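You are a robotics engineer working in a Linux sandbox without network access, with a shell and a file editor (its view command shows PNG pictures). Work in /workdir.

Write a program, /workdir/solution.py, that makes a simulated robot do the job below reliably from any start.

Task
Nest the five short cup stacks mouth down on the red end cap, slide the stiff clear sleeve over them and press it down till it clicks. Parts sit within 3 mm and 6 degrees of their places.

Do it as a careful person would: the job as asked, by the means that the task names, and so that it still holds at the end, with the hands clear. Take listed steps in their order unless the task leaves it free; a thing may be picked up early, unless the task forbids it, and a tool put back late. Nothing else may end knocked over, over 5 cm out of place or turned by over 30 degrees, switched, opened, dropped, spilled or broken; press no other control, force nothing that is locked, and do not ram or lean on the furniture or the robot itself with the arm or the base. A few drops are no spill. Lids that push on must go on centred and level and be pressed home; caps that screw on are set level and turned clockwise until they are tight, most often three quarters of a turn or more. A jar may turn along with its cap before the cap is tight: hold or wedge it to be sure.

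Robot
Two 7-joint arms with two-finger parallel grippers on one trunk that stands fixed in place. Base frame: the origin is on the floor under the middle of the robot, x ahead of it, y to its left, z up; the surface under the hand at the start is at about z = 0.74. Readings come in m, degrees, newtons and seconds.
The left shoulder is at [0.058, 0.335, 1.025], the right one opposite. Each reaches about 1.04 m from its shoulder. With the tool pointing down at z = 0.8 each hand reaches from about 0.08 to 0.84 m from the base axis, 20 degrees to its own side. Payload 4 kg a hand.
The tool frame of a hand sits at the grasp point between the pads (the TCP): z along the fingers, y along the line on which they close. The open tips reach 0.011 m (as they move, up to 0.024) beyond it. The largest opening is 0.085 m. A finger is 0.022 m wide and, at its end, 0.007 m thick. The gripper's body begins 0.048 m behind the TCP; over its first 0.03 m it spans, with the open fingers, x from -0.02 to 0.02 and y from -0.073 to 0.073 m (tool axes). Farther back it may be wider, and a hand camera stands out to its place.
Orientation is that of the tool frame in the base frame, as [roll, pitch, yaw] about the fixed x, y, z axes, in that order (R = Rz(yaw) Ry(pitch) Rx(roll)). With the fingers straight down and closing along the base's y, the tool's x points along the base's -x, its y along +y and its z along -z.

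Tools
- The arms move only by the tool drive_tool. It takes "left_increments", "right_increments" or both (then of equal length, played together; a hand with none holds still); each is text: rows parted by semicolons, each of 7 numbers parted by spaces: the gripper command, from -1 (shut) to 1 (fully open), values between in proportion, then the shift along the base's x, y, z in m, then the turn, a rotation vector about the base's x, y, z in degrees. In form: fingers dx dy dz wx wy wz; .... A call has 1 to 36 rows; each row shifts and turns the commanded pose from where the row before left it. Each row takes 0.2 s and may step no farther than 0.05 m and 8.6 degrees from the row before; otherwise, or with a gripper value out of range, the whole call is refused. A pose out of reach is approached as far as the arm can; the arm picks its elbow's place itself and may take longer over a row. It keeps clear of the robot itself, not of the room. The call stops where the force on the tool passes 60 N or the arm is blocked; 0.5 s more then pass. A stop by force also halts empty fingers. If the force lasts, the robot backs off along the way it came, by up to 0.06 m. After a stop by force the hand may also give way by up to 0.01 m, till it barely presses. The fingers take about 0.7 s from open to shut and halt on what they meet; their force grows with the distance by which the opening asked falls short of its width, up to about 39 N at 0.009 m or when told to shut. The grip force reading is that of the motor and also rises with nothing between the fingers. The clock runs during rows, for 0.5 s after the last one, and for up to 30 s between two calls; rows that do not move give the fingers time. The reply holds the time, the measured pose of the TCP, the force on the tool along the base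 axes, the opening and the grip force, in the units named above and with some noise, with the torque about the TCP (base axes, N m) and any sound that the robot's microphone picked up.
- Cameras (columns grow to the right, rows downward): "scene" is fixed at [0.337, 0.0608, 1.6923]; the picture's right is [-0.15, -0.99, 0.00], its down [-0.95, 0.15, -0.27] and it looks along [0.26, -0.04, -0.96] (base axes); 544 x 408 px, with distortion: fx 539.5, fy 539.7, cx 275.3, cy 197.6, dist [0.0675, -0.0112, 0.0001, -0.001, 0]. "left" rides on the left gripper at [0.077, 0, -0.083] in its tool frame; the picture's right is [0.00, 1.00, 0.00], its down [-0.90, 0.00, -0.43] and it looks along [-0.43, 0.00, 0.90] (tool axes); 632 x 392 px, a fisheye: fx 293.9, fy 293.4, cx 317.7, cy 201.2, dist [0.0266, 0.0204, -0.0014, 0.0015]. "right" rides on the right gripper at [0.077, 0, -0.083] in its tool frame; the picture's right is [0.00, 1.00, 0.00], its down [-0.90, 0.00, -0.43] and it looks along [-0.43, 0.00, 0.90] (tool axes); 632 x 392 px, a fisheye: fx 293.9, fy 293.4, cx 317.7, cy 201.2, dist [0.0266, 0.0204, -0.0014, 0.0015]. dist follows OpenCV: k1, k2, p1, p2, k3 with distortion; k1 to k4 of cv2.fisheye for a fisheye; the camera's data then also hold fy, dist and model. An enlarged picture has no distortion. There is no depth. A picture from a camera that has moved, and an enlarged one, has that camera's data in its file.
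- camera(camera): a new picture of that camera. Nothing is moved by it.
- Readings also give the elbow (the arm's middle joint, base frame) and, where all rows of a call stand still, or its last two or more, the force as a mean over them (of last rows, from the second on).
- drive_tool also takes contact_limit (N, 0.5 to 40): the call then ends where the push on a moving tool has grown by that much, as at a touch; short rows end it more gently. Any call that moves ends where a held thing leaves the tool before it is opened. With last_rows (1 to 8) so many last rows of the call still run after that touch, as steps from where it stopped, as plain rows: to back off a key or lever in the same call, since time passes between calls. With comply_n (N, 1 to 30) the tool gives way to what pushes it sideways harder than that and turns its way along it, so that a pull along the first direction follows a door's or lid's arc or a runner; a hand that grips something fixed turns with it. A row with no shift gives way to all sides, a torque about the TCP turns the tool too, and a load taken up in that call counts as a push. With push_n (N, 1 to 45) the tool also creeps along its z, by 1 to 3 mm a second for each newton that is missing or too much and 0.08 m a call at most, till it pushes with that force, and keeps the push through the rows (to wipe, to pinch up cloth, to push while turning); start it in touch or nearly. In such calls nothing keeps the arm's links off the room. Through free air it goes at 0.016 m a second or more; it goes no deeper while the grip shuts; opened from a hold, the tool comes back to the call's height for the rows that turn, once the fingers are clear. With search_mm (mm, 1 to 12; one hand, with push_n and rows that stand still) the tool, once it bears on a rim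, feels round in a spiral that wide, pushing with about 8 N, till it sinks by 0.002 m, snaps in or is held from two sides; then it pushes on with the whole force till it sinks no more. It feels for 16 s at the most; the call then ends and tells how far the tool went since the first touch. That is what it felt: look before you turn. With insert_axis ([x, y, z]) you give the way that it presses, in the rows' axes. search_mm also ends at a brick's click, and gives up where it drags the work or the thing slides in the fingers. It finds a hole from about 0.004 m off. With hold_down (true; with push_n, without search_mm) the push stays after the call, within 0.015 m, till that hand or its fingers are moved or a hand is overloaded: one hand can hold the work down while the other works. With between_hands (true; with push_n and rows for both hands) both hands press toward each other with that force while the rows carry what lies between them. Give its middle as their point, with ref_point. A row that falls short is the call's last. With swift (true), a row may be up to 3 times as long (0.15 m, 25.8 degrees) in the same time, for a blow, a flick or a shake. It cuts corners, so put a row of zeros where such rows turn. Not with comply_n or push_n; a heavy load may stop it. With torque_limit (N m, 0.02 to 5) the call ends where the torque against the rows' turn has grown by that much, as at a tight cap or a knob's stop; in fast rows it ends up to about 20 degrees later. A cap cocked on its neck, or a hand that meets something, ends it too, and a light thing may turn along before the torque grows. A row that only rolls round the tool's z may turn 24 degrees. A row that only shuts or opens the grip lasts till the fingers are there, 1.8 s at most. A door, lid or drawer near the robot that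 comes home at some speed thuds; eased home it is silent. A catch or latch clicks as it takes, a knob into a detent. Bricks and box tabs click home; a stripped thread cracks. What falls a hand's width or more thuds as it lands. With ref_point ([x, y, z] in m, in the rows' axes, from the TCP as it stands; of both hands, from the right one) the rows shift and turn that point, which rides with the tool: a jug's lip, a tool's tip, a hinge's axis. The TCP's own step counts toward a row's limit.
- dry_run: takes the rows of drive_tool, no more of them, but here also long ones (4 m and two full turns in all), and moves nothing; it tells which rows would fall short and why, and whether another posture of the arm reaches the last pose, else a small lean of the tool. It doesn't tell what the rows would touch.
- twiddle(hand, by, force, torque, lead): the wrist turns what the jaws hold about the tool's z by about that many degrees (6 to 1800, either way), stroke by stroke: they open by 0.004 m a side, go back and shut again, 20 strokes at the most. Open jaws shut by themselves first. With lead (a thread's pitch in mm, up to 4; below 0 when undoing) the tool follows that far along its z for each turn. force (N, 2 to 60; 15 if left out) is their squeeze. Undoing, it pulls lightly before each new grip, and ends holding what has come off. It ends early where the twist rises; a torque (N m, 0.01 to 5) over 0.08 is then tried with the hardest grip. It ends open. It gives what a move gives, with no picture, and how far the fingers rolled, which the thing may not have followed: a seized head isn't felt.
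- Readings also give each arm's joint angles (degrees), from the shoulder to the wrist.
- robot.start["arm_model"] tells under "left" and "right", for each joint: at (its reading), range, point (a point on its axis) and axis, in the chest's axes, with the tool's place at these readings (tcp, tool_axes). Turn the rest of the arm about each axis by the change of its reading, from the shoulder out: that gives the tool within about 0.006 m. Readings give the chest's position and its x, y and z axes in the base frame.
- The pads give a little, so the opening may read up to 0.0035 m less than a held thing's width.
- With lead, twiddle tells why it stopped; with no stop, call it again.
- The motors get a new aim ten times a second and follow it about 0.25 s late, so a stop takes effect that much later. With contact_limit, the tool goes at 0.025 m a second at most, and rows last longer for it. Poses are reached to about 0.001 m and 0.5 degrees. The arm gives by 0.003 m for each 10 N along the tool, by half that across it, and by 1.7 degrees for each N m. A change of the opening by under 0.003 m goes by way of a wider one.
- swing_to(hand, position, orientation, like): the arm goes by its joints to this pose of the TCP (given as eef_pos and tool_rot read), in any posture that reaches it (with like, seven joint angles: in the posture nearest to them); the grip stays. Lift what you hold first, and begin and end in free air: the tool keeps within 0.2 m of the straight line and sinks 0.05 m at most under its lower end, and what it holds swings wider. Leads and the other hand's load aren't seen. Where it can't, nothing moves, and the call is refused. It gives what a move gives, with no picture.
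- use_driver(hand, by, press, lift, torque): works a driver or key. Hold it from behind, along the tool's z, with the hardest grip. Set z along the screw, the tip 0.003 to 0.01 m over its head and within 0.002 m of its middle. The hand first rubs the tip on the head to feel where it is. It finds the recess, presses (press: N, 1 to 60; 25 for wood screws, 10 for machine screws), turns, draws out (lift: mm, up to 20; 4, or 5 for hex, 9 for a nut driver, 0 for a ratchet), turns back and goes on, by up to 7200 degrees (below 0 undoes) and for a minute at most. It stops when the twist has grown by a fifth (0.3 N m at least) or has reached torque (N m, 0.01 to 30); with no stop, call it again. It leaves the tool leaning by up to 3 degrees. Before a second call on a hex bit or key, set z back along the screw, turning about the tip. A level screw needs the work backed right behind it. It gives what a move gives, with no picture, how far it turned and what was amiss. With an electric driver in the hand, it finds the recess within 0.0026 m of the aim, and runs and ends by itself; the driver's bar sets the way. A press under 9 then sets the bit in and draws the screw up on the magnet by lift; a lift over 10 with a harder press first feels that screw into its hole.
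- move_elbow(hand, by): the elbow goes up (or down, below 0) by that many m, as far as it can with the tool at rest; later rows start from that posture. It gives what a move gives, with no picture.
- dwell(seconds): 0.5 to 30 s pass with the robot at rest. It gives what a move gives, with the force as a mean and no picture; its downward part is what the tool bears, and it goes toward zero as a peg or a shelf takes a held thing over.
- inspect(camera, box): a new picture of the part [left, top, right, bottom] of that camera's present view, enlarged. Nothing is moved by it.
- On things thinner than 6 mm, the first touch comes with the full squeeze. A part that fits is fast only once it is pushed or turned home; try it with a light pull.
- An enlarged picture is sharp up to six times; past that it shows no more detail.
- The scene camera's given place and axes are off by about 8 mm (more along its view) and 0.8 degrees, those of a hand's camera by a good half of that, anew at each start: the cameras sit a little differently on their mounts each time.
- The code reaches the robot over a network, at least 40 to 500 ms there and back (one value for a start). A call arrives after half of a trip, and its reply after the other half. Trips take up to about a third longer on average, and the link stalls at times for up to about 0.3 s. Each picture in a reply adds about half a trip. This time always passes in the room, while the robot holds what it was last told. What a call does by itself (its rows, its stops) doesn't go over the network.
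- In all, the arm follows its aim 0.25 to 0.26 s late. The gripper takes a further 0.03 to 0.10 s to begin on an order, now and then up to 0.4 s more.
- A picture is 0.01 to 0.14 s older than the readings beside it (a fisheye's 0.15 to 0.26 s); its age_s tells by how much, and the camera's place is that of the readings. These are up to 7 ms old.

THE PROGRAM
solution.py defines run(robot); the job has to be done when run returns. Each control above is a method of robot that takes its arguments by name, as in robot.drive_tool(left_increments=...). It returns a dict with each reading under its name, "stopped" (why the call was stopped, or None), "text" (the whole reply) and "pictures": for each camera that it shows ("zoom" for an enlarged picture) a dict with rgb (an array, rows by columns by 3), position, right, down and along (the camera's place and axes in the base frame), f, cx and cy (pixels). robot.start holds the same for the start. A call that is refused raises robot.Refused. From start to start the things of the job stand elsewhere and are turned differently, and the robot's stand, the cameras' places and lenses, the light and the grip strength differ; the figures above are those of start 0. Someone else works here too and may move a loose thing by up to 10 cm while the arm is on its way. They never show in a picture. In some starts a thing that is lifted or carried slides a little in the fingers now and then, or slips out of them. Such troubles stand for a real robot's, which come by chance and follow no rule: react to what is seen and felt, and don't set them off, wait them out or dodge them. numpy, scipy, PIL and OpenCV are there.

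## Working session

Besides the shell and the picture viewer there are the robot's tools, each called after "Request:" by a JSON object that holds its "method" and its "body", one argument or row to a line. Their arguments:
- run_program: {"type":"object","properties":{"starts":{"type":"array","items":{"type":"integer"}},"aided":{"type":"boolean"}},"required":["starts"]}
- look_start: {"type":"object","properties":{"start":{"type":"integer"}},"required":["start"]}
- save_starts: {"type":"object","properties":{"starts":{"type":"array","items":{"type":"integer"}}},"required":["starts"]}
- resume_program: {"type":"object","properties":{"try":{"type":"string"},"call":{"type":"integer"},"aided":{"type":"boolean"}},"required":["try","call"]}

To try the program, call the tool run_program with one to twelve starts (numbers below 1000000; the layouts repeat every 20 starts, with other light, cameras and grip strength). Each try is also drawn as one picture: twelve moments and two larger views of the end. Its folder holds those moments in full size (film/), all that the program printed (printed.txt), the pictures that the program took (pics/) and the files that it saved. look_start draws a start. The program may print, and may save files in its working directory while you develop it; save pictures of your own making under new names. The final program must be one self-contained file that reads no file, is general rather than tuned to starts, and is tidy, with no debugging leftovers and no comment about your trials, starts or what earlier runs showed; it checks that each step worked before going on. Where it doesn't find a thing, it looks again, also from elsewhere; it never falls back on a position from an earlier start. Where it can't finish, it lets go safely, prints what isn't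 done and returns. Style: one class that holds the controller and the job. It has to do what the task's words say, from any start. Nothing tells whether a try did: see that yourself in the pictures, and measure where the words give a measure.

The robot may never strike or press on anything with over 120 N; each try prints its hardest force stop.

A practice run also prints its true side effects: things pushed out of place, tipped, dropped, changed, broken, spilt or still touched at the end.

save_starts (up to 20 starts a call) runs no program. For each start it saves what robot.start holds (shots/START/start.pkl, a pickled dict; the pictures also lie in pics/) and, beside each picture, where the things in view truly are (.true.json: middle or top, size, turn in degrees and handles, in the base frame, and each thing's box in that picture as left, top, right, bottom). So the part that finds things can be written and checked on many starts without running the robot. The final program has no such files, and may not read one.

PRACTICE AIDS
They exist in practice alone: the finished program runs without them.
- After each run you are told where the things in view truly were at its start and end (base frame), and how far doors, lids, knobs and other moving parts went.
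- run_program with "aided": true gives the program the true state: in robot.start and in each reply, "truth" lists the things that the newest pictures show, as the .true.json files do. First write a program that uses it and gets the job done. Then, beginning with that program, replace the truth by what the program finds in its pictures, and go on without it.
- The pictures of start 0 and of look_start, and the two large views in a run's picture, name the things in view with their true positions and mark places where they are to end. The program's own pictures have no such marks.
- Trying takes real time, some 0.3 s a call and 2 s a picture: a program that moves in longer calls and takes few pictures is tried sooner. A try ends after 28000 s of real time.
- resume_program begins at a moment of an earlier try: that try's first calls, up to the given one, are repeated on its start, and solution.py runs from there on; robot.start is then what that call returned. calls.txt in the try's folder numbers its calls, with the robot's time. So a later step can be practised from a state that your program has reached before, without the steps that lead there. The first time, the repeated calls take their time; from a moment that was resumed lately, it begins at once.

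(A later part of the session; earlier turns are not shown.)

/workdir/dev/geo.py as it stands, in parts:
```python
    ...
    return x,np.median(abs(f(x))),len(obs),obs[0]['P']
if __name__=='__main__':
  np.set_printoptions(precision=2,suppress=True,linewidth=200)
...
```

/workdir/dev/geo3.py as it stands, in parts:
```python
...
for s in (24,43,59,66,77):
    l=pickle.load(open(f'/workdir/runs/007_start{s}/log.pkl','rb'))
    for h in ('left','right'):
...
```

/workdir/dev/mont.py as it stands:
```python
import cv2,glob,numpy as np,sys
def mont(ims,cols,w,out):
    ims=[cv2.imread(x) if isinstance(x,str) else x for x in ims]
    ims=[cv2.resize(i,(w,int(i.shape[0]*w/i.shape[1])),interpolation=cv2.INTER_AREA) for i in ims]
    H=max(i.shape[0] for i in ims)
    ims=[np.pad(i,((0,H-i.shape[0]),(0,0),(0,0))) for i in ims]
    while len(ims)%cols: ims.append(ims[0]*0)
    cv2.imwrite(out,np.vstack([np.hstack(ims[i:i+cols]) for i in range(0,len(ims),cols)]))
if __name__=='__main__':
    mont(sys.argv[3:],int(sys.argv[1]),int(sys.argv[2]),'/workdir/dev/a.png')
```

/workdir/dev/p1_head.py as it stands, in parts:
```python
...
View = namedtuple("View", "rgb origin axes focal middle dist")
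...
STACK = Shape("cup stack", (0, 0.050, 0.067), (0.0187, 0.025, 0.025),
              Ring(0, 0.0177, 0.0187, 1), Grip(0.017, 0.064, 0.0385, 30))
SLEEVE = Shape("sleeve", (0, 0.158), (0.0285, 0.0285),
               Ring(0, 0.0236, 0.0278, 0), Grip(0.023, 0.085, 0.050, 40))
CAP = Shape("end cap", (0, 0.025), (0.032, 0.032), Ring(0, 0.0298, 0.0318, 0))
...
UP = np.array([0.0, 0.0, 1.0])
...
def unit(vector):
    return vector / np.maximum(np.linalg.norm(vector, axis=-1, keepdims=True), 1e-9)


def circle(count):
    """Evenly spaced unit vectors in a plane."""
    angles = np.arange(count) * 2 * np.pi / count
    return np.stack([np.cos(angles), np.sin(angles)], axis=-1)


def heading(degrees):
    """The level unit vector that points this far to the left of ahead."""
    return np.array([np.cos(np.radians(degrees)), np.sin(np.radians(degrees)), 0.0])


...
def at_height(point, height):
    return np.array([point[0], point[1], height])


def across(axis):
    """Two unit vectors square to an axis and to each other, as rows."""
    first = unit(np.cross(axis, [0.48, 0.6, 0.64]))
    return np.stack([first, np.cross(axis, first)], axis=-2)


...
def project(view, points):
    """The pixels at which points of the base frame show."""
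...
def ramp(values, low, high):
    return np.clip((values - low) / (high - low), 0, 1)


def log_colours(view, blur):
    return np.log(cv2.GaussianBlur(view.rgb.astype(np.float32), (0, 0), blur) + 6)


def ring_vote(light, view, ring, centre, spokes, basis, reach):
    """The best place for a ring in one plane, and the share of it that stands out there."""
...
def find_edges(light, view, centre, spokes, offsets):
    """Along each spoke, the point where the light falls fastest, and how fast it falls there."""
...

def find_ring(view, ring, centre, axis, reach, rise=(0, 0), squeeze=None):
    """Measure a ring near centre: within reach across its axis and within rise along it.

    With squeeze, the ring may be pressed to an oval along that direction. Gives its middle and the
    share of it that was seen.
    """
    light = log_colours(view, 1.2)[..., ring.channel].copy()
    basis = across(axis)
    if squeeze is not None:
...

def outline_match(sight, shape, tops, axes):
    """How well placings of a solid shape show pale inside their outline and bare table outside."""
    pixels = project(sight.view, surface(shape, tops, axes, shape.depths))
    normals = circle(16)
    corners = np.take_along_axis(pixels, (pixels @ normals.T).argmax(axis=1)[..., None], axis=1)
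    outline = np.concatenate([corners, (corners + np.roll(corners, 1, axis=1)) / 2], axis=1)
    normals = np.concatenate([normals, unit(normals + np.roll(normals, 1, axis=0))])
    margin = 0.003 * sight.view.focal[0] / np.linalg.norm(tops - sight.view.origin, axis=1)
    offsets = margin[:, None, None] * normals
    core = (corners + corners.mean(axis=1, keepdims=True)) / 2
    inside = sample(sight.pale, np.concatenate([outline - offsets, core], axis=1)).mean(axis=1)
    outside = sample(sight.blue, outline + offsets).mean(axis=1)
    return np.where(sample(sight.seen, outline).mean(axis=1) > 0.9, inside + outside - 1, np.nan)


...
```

View /workdir/dev/a.png

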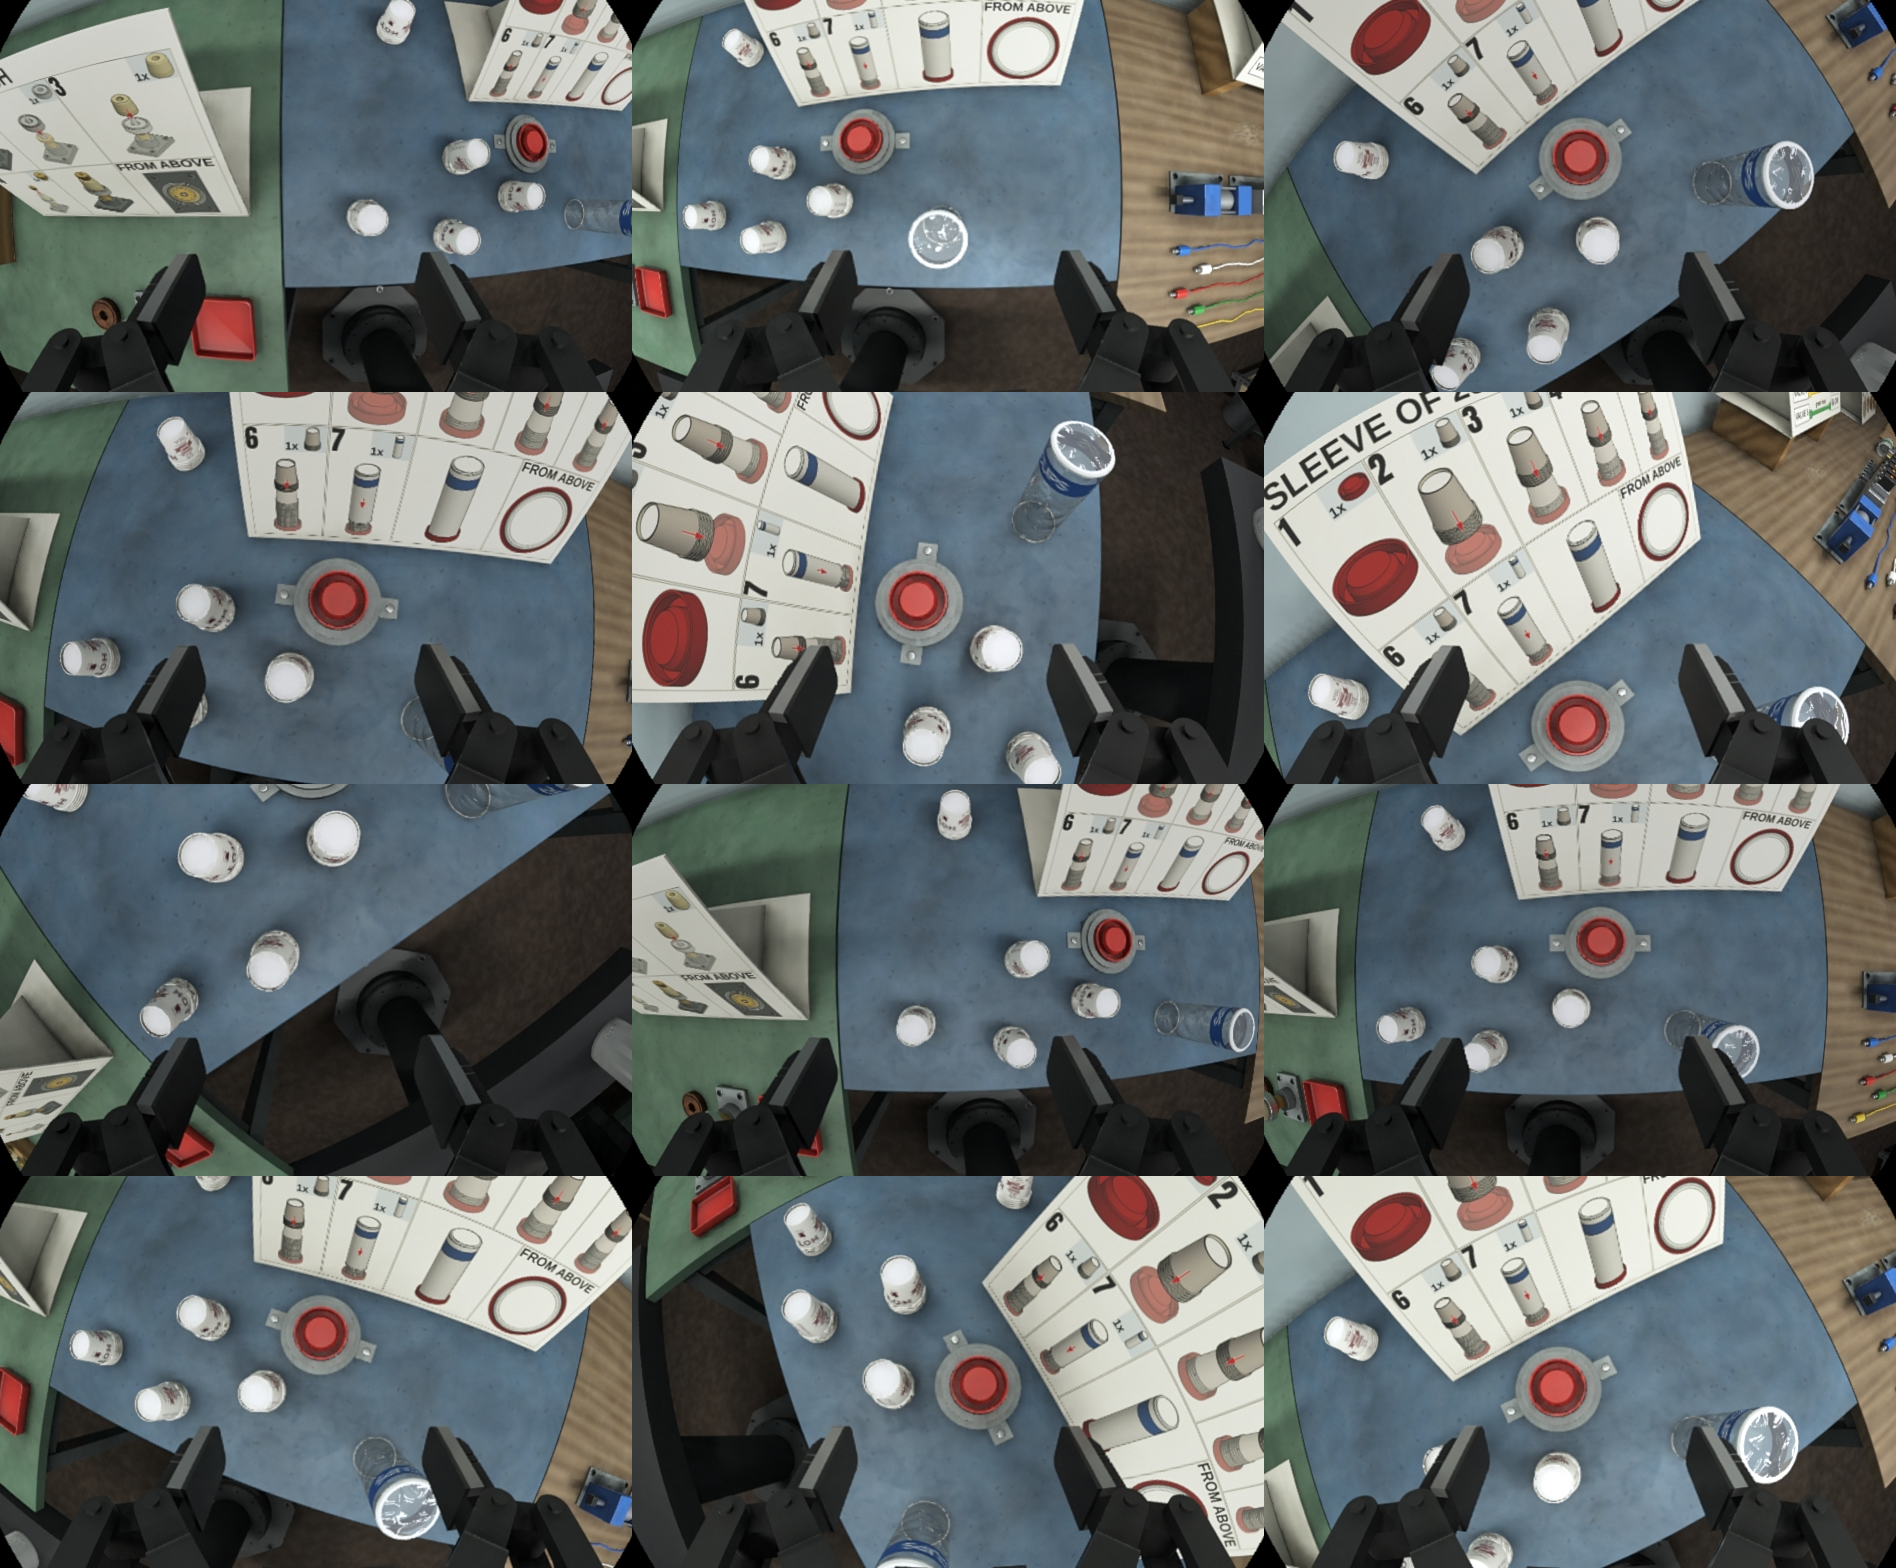

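```bash
cd /workdir && python3 - <<'E'
import pickle,glob,sys
sys.path.insert(0,'dev')
from mont import mont
import cv2
l=pickle.load(open('runs/005_start0/log.pkl','rb'))
ims=[];last=None
for i,o in enumerate(l):
    if 'left_eef_pos' in o: last=o
    if 'zoom' in o.get('pictures',{}):
        p=o['pictures']['zoom']
        h='left' if abs(last['left_eef_pos'][1]-p['position'][1])<abs(last['right_eef_pos'][1]-p['position'][1]) else 'right'
        print(len(ims),i,h,last[h+'_eef_pos'],last[h+'_tool_rot'],last[h+'_grip_width'],round(p['f']))
        ims.append(p['rgb'][...,::-1])
mont(ims[-12:],4,470,'dev/a.png')
E
```

```text
0 10 left [0.7117, 0.0781, 0.8498] [-179.8, -37.8, -21.3] 0.0661 1189
1 18 left [0.7104, 0.0781, 0.79] [-180.0, -37.7, -21.2] 0.038 637
2 25 left [0.6701, -0.0161, 0.8229] [179.7, -38.2, -29.5] 0.038 637
3 30 left [0.6686, -0.019, 0.861] [179.9, -38.1, -29.6] 0.0658 1189
4 43 left [0.6695, -0.0147, 0.8758] [179.5, -38.3, -29.8] 0.038 637
5 48 left [0.6706, -0.0146, 0.8914] [-179.9, -38.1, -29.8] 0.0666 1194
6 61 left [0.6705, -0.0147, 0.8958] [-179.4, -38.1, -30.4] 0.0379 637
7 66 left [0.6715, -0.0146, 0.917] [180.0, -37.8, -29.7] 0.0662 1191
8 82 left [0.6691, -0.0148, 0.9155] [-179.6, -38.3, -29.9] 0.0358 637
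9 87 left [0.6676, -0.0141, 0.9583] [-179.6, -38.2, -29.8] 0.0665 1203
10 100 left [0.6699, -0.0154, 0.9354] [179.8, -38.0, -29.3] 0.0352 637
11 105 left [0.6693, -0.0142, 0.9808] [-179.9, -38.0, -29.9] 0.066 1200
12 109 right [0.5751, -0.2223, 0.9696] [180.0, -41.8, 12.3] 0.0852 885
13 115 right [0.5739, -0.2224, 0.8754] [179.9, -42.4, 12.1] 0.0566 534
14 120 right [0.6701, -0.0152, 1.0451] [179.7, -41.8, 27.5] 0.0566 534
15 127 right [0.6698, -0.0151, 0.8877] [-179.9, -42.2, 27.9] 0.0566 534
16 131 right [0.6698, -0.0153, 0.959] [179.8, -25.1, 27.6] 0.0847 814
17 142 right [0.667, -0.0144, 0.9841] [179.9, -24.7, 27.6] 0.0001 826
```

View /workdir/dev/a.png

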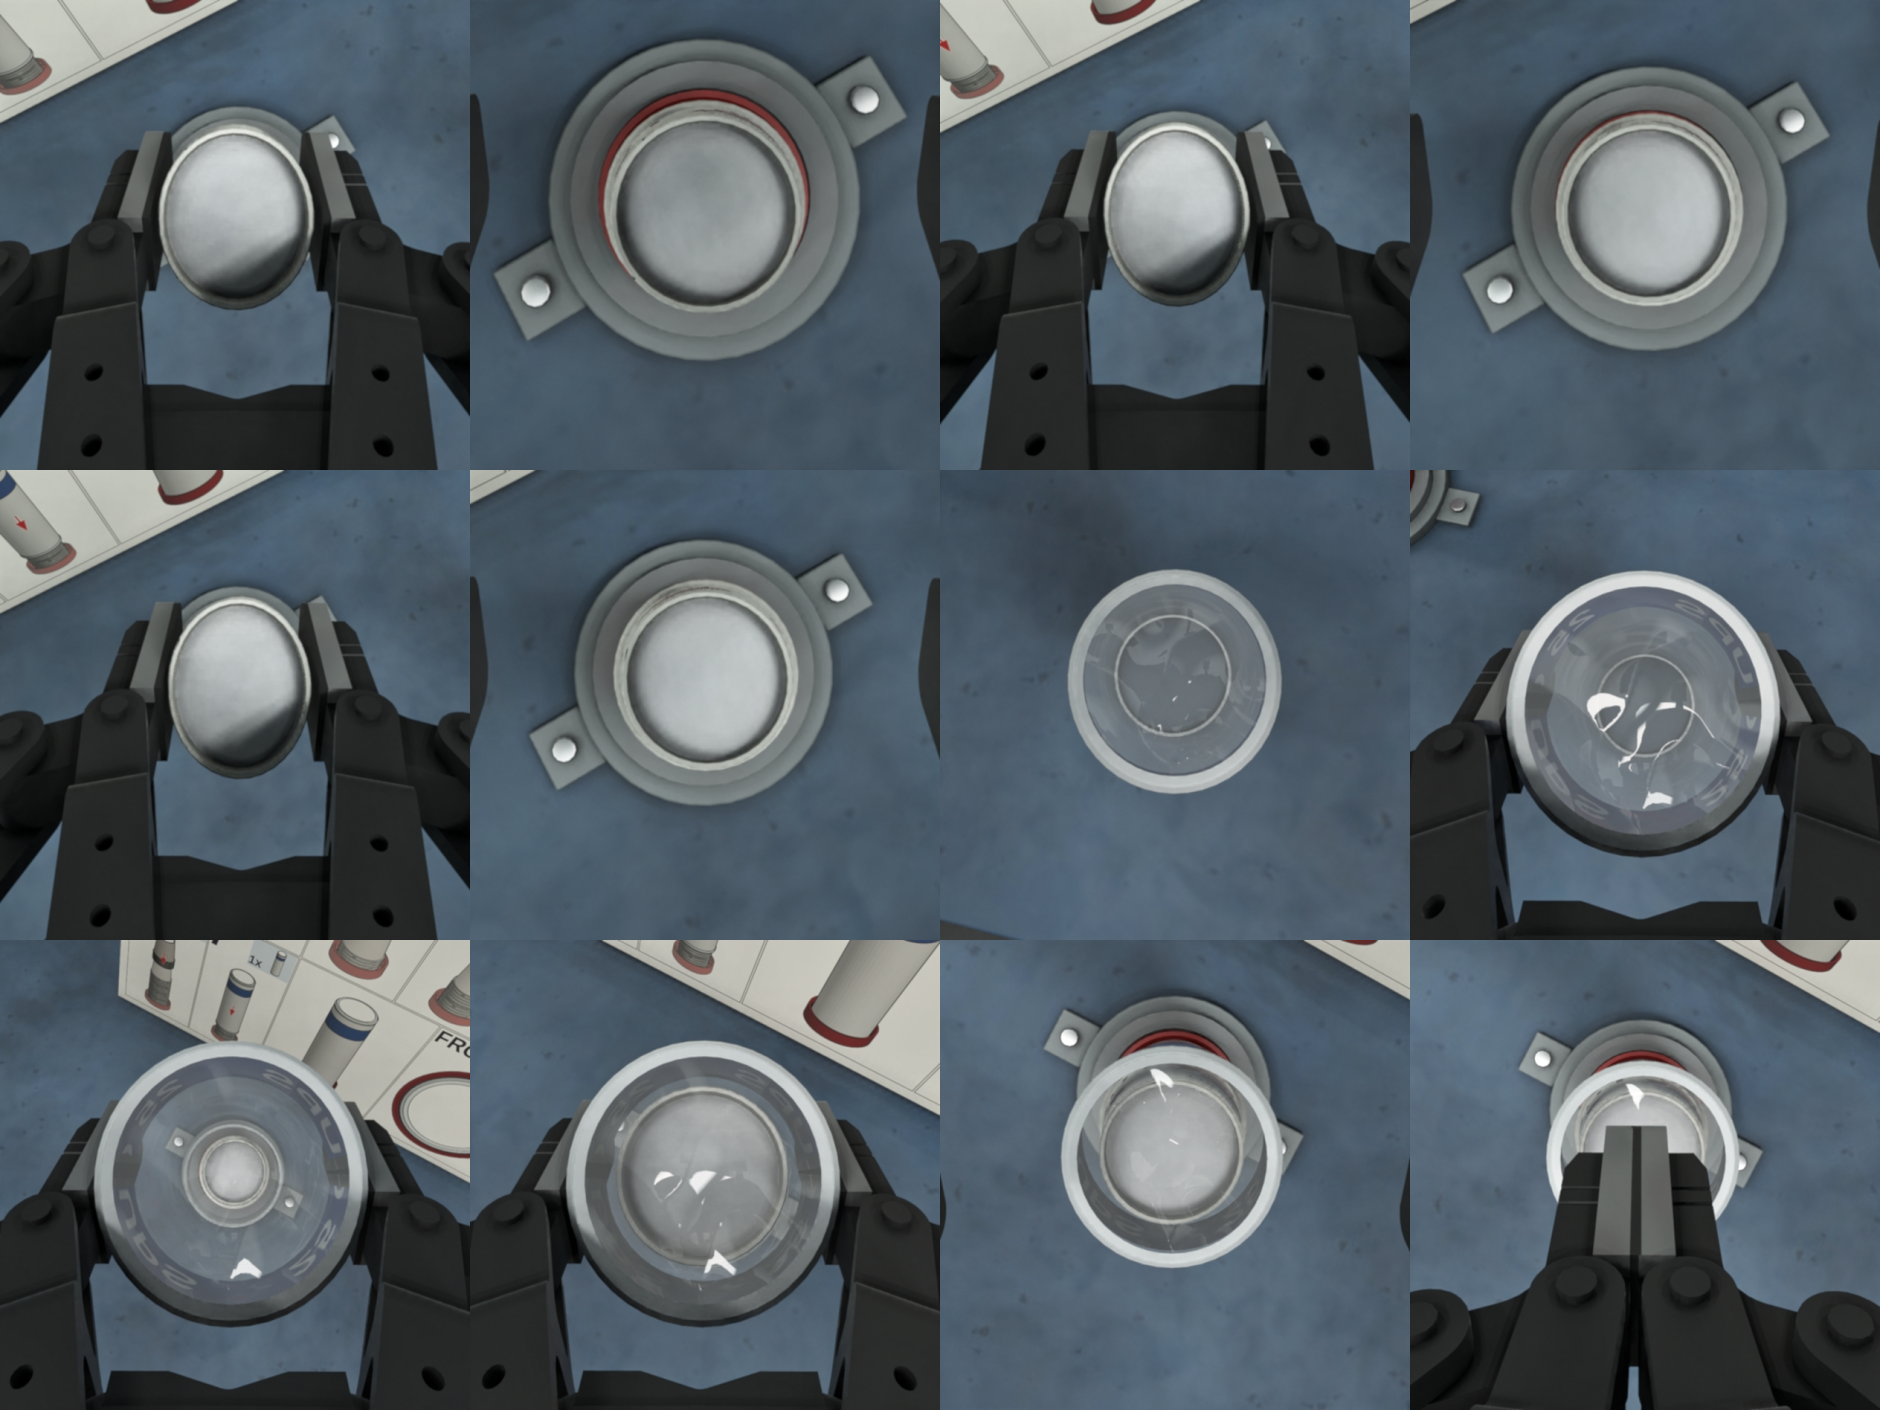

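```bash
cd /workdir/dev && python3 - <<'E'
import re
s=open('p1_head.py').read()
a=s.index('def find_ring('); b=s.index('def outline_match(')
new='''def fit_ring(light, view, ring, centre, frame, oval, free):
    """Draw a ring onto the edges near it. Gives the share of it that shows sharply, and its middle.

    The rows of frame are two directions in the ring's plane and its axis; free tells which of the
    three shifts along them and the ovalness may change.
    """
    def misfit(change):
        shift = change * free
        middle, rays = centre + shift[:3] @ frame, edges - view.origin
        hits = view.origin + rays * ((middle - view.origin) @ frame[2] / (rays @ frame[2]))[..., None]
        wanted = np.outer([ring.inner, ring.outer], 1 + (oval + shift[3] / ring.outer) * BULGE)
        return ((np.linalg.norm(hits - middle, axis=-1) - wanted) * ramp(falls, 0.02, 0.12)).ravel()

    for span in (0.0009, 0.0007, 0.0005):
        spokes = (SPOKES * (1 + oval * BULGE[:, None])) @ frame[:2]
        offsets = np.linspace(-span, span, 41)
        edges, falls = map(np.array, zip(
            find_edges(light, view, centre, spokes * ring.inner, -offsets),
            find_edges(light, view, centre, spokes * ring.outer, offsets)))
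        fit = least_squares(misfit, np.zeros(4), loss="cauchy", f_scale=0.00015, x_scale=0.001,
                            gtol=None, max_nfev=20)
        shift = fit.x * free
        centre, oval = centre + shift[:3] @ frame, oval + shift[3] / ring.outer
    sharp = (np.abs(fit.fun).reshape(2, -1) < 0.0003) & (falls > 0.06)
    return sharp.all(axis=0).mean(), centre


def find_ring(view, ring, centre, axis, reach, rise=0.0, squeeze=None):
    """Measure a ring near centre: within reach across its axis and within rise along it.

    With squeeze, the ring may be pressed to an oval along that direction. Gives the share of the
    ring that was seen, and its middle.
    """
    light = log_colours(view, 1.2)[..., ring.channel].copy()
    frame = np.array([*across(axis), axis])
    ovals = [0]
    if squeeze is not None:
        long_way = unit(np.cross(squeeze, axis))
        frame, ovals = np.array([long_way, np.cross(axis, long_way), axis]), [0, 0.03, 0.06]
    step = ((view.origin - centre) @ axis - rise) * 0.0005 / ring.outer
    heights = np.linspace(-rise, rise, int(np.ceil(2 * rise / step)) + 1)
    trials = [(*ring_vote(light, view, ring, centre + height * axis,
                          (SPOKES * (1 + oval * BULGE[:, None]))[::2], frame, reach), oval)
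              for height in heights for oval in ovals]
    trials.sort(key=lambda trial: -trial[0])
    free = np.array([1, 1, rise > 0, squeeze is not None])
    return max((fit_ring(light, view, ring, middle, frame, oval, free)
                for _, middle, oval in trials[:3]), key=lambda fit: fit[0])


'''
s=s[:a]+new+s[b:]
s=s.replace('''def heading(degrees):''','''SPOKES = circle(72)
BULGE = SPOKES[:, 0] ** 2 - SPOKES[:, 1] ** 2


def heading(degrees):''')
open('p1_head.py','w').write(s)
E
cat > t1.py <<'E'
import sys,pickle,time; from p1_head import *
np.set_printoptions(precision=2,suppress=True,linewidth=200)
def mk(p):
    return View(p['rgb'],p['position'],np.stack([p['right'],p['down'],p['along']]),np.array([p['f'],p.get('fy',p['f'])]),np.array([p['cx'],p['cy']]),p.get('dist'))
if __name__=='__main__':
  bad=[]
  for s in (24,31,43,59,66,77):
    l=pickle.load(open(f'/workdir/runs/007_start{s}/log.pkl','rb'))
    out={}
    for o in l:
        if o.get('tag') in('cap','cup','sleeve'):
            sh,z={'cap':(CAP,0.765),'cup':(STACK,0.807),'sleeve':(SLEEVE,0.898)}[o['tag']]
            c=at_height(o['P'],z); t=time.time()
            v=mk(o['pictures']['zoom'])
            q,m=find_ring(v,sh.ring,c,UP,0.015,0.015); t=time.time()-t
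            out.setdefault(o['tag'],[]).append(f"{q:.2f}")
            if q<0.5:
                im=v.rgb[...,::-1].copy()
                for r in (sh.ring.inner,sh.ring.outer):
                    for p in project(v,m+SPOKES@across(UP)*r): cv2.circle(im,tuple(int(x) for x in p),1,(0,255,0),-1)
                cv2.putText(im,f'{s} {q:.2f}',(10,40),0,1.2,(0,255,255),2); bad.append(im)
    for k,v in out.items(): print(s,k,' '.join(v))
  print(t)
  from mont import mont
  mont(bad[:12],4,470,'a.png')
E
python3 t1.py
```

```text
24 cap 0.99 0.99 0.99 1.00 0.97 0.99 1.00 1.00
24 cup 0.89 0.94 0.93 0.65 0.94 0.76
24 sleeve 0.14 0.24
31 cap 1.00 0.96 0.99 1.00 1.00 0.97 0.90 1.00
31 cup 0.71 0.82 0.79 0.83 0.83
31 sleeve 0.58 0.19
43 cap 1.00 1.00 1.00 1.00 0.99 0.96 1.00 1.00
43 cup 0.83 0.89 0.92 0.90 0.88
43 sleeve 0.25 0.39
59 cap 1.00 0.89 0.92 1.00 0.94 1.00 0.99 1.00
59 cup 0.74 0.76 0.86 0.81 0.83 0.90
59 sleeve 0.62
66 cap 1.00 0.96 0.96 1.00 1.00 1.00 0.99 1.00
66 cup 0.97 0.96 0.92 0.93 0.93 0.93
66 sleeve 0.19 0.69
77 cap 1.00 1.00 0.99 1.00 0.94 0.92 0.93 1.00
77 cup 0.94 0.81 0.89 0.89 0.88 0.71
77 sleeve 0.31 0.69
0.16540145874023438
```

View /workdir/dev/a.png

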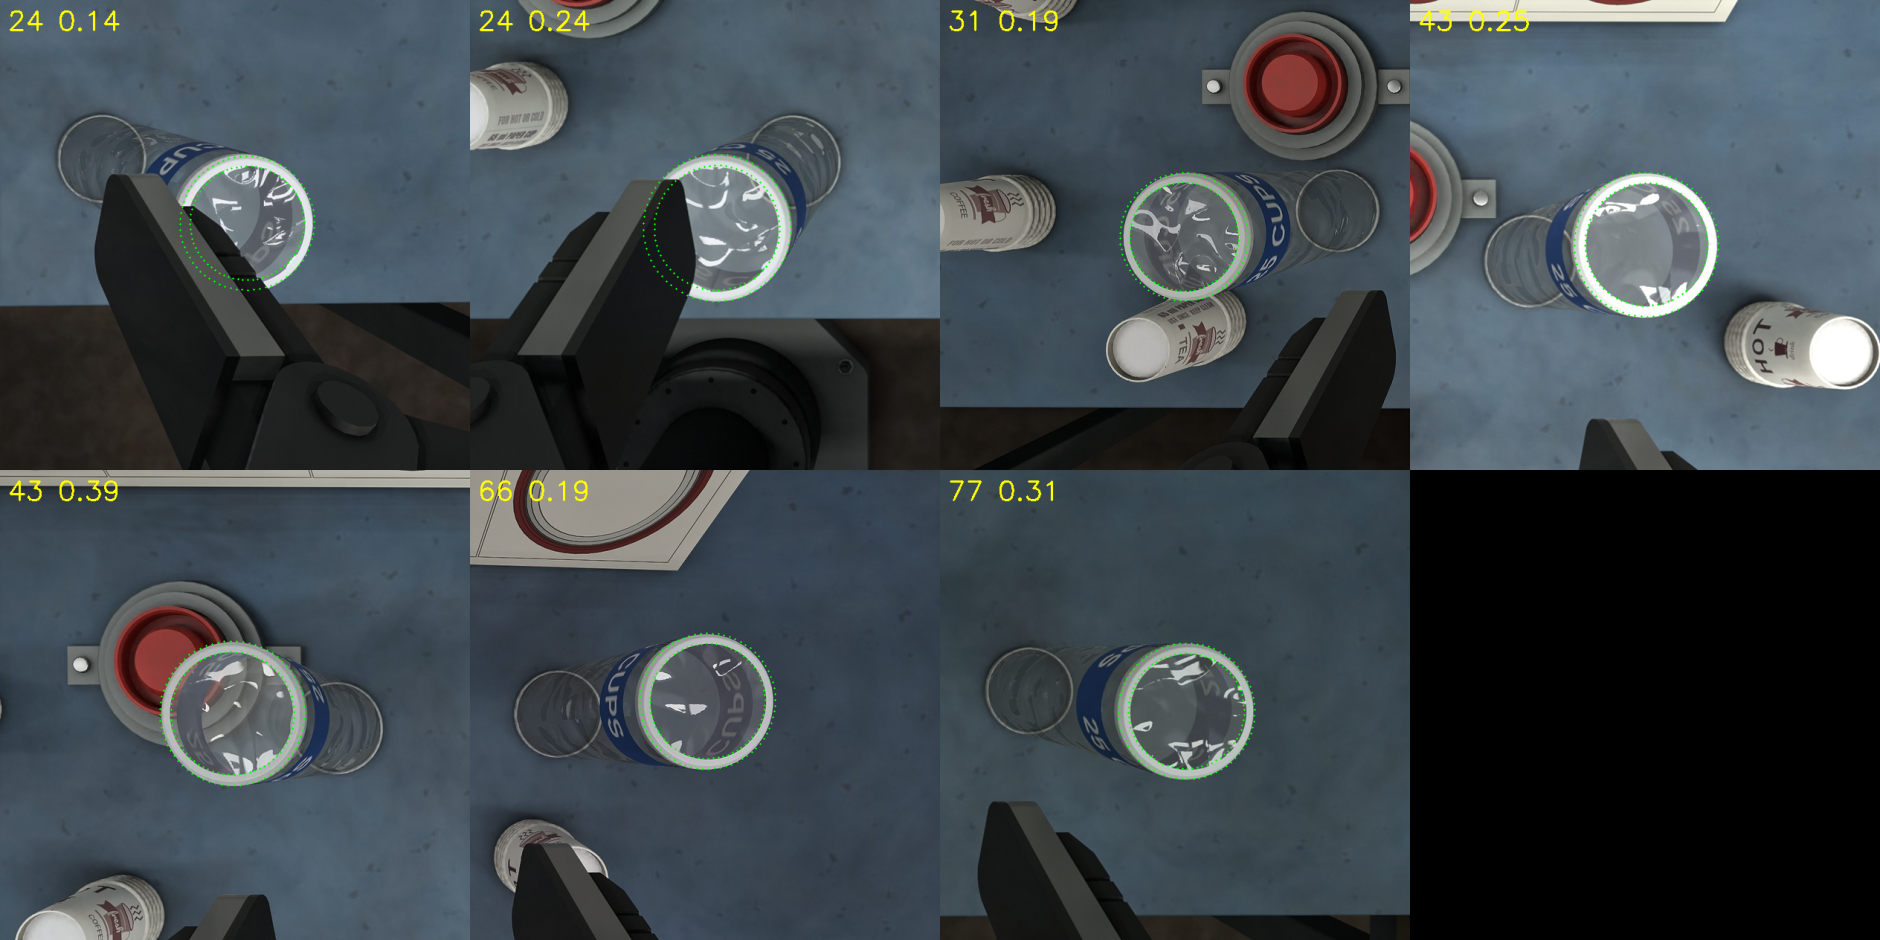

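```bash
cd /workdir/dev && cat > t2.py <<'E'
from t1 import *
l=pickle.load(open('/workdir/runs/005_start0/log.pkl','rb'))
last=None
for i,o in enumerate(l):
    if 'left_eef_pos' in o: last=o
    if 'zoom' in o.get('pictures',{}) :
        v=mk(o['pictures']['zoom'])
        h='right' if i>=109 else 'left'
        P=Pose(np.array(last[h+'_eef_pos']),Rotation.from_euler('xyz',last[h+'_tool_rot'],degrees=True).as_matrix())
        if i in (109,115,120,127,131):
            c=at_height(P.at,{109:0.898,131:0.91}.get(i,P.at[2]+0.023))
            for inner,outer in ((0.0236,0.0278),(0.0236,0.0282),(0.0236,0.0285),(0.024,0.0285),(0.0242,0.0285)):
                q,m=find_ring(v,Ring(0,inner,outer,0),c,UP,0.012,0.008); print(i,inner,outer,round(q,2),(m-c)*1e3,end=' | ')
            print()
            for inner,outer in ((0.0269,0.0284),(0.0272,0.0284),(0.0266,0.0284)):
                q,m2=find_ring(v,Ring(0,inner,outer,0),m-0.157*UP,UP,0.012); print('   mouth',inner,outer,round(q,2),(m2-m)*1e3,end=' | ')
            print()
            if i==120:
                q,m3=find_ring(v,STACK.ring,at_height(m,0.903),UP,0.012,0.01); print('pile',q,m3*1e3)
        elif i in (18,25,43,61,82,100):
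            c=P.at+0.017*UP
            t=time.time(); q,m=find_ring(v,STACK.ring,c,UP,0.012,0.008,P.turn[:,1]); print(i,'held',q,(m-c)*1e3,time.time()-t)
        elif i<109:
            c=at_height(P.at,{10:0.807,30:0.819,48:0.84,66:0.861,87:0.882,105:0.903}[i])
            q,m=find_ring(v,STACK.ring,c,UP,0.012,0.012); print(i,'free',q,m*1e3)
E
python3 t2.py
```

```text
10 free 0.5833333333333334 [712.81  77.73 796.73]
18 held 0.3055555555555556 [  1.96  -2.16 -11.92] 0.18974876403808594
25 held 0.3472222222222222 [ 1.27 -2.89 -8.43] 0.16748285293579102
30 free 0.4166666666666667 [671.48 -16.23 808.33]
43 held 0.3611111111111111 [ 1.09 -3.02 -7.16] 0.19312500953674316
48 free 0.5277777777777778 [672.28 -14.8  829.19]
61 held 0.4444444444444444 [ 0.67 -2.8  -8.02] 0.1867353916168213
66 free 0.7777777777777778 [671.8  -15.65 850.27]
82 held 0.3611111111111111 [ 0.86 -4.58 -4.02] 0.16820812225341797
87 free 0.6527777777777778 [671.67 -16.23 871.03]
100 held 0.4027777777777778 [  0.69  -2.94 -11.23] 0.17757296562194824
105 free 0.5694444444444444 [672.49 -16.4  891.53]
109 0.0236 0.0278 1.0 [-0.2   0.54  5.88] | 109 0.0236 0.0282 0.01 [-0.23  0.52  3.35] | 109 0.0236 0.0285 0.0 [-0.25  0.52  1.35] | 109 0.024 0.0285 0.96 [-0.24  0.51  1.63] | 109 0.0242 0.0285 1.0 [-0.25  0.52  1.37] | 
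   mouth 0.0269 0.0284 0.49 [  -1.13    0.18 -157.  ] |    mouth 0.0272 0.0284 0.11 [  -0.89    0.35 -157.  ] |    mouth 0.0266 0.0284 0.51 [  -1.26    0.07 -157.  ] | 
115 0.0236 0.0278 0.35 [2.31 1.09 4.11] | 115 0.0236 0.0282 0.08 [2.5  1.11 3.33] | 115 0.0236 0.0285 0.08 [2.61 1.22 2.71] | 115 0.024 0.0285 0.19 [2.44 1.1  2.28] | 115 0.0242 0.0285 0.36 [2.34 1.15 1.94] | 
   mouth 0.0269 0.0284 0.36 [  -1.51   -0.33 -157.  ] |    mouth 0.0272 0.0284 0.29 [  -1.72   -0.07 -157.  ] |    mouth 0.0266 0.0284 0.31 [  -1.45   -0.74 -157.  ] | 
120 0.0236 0.0278 0.31 [1.71 2.37 4.2 ] | 120 0.0236 0.0282 0.18 [1.88 2.44 3.5 ] | 120 0.0236 0.0285 0.18 [2.05 2.52 2.9 ] | 120 0.024 0.0285 0.15 [1.8  2.43 2.38] | 120 0.0242 0.0285 0.31 [1.72 2.39 2.04] | 
   mouth 0.0269 0.0284 0.06 [  -2.93   -1.56 -157.  ] |    mouth 0.0272 0.0284 0.04 [  -3.19   -1.37 -157.  ] |    mouth 0.0266 0.0284 0.36 [  -2.63   -2.07 -157.  ] | 
pile 0.2777777777777778 [669.22 -14.   924.67]
127 0.0236 0.0278 0.39 [1.94 1.56 3.79] | 127 0.0236 0.0282 0.11 [2.06 1.72 3.04] | 127 0.0236 0.0285 0.17 [2.15 1.87 2.5 ] | 127 0.024 0.0285 0.15 [2.01 1.67 1.96] | 127 0.0242 0.0285 0.4 [1.95 1.6  1.63] | 
   mouth 0.0269 0.0284 0.04 [  -6.36   -1.07 -157.  ] |    mouth 0.0272 0.0284 0.01 [  -4.94    0.5  -157.  ] |    mouth 0.0266 0.0284 0.01 [  -6.41   -0.56 -157.  ] | 
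131 0.0236 0.0278 0.96 [2.11 2.19 5.57] | 131 0.0236 0.0282 0.4 [1.9  2.04 3.54] | 131 0.0236 0.0285 0.14 [1.7  1.95 2.15] | 131 0.024 0.0285 0.54 [1.54 1.89 1.84] | 131 0.0242 0.0285 0.92 [1.39 1.84 1.74] | 
   mouth 0.0269 0.0284 0.0 [   4.21   -0.04 -157.  ] |    mouth 0.0272 0.0284 0.01 [   2.78    3.3  -157.  ] |    mouth 0.0266 0.0284 0.1 [   3.36    2.16 -157.  ] | 
```

```bash
cd /workdir/dev && cat > t3.py <<'E'
from t1 import *
from mont import mont
l=pickle.load(open('/workdir/runs/005_start0/log.pkl','rb'))
last=None; ims=[]
def polar(v,m,r0,r1):
    rr=np.arange(r0,r1,0.00004); sp=circle(600)@np.array([[1,0,0],[0,1,0.]])
    px=project(v,m+rr[:,None,None]*sp[None]).astype(np.float32)
    im=cv2.remap(v.rgb[...,::-1].copy(),px,None,cv2.INTER_CUBIC)
    im=np.clip(im*1.2,0,255).astype(np.uint8)
    for r in np.arange(np.ceil(r0*1000),r1*1000):
        y=int((r/1000-r0)/0.00004); im[y,::20]=(0,255,0); cv2.putText(im,str(int(r)),(0,y+4),0,0.4,(0,255,255))
    return im
for i,o in enumerate(l):
    if 'left_eef_pos' in o: last=o
    if 'zoom' in o.get('pictures',{}) :
        v=mk(o['pictures']['zoom'])
        h='right' if i>=109 else 'left'
        P=Pose(np.array(last[h+'_eef_pos']),Rotation.from_euler('xyz',last[h+'_tool_rot'],degrees=True).as_matrix())
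        if i in (109,115,120):
            c=at_height(P.at,{109:0.898,131:0.91}.get(i,P.at[2]+0.023))
            q,m=find_ring(v,Ring(0,0.0242,0.0285,0),c,UP,0.012,0.008); ims.append(polar(v,m,0.022,0.030))
            q,m2=find_ring(v,Ring(0,0.0268,0.0284,0),m-0.157*UP,UP,0.012); ims.append(polar(v,m2,0.024,0.032))
        elif i in (18,43):
            c=P.at+0.01*UP
            q,m=find_ring(v,STACK.ring,c,UP,0.012,0.008,P.turn[:,1]); ims.append(polar(v,m,0.014,0.022))
        elif i in (10,30,48,105):
            c=at_height(P.at,{10:0.807,30:0.819,48:0.84,66:0.861,87:0.882,105:0.903}[i]-0.01)
            q,m=find_ring(v,STACK.ring,c,UP,0.012,0.012); ims.append(polar(v,m,0.014,0.022))
mont(ims,3,600,'a.png')
E
python3 t3.py
```

```text
(no output)
```

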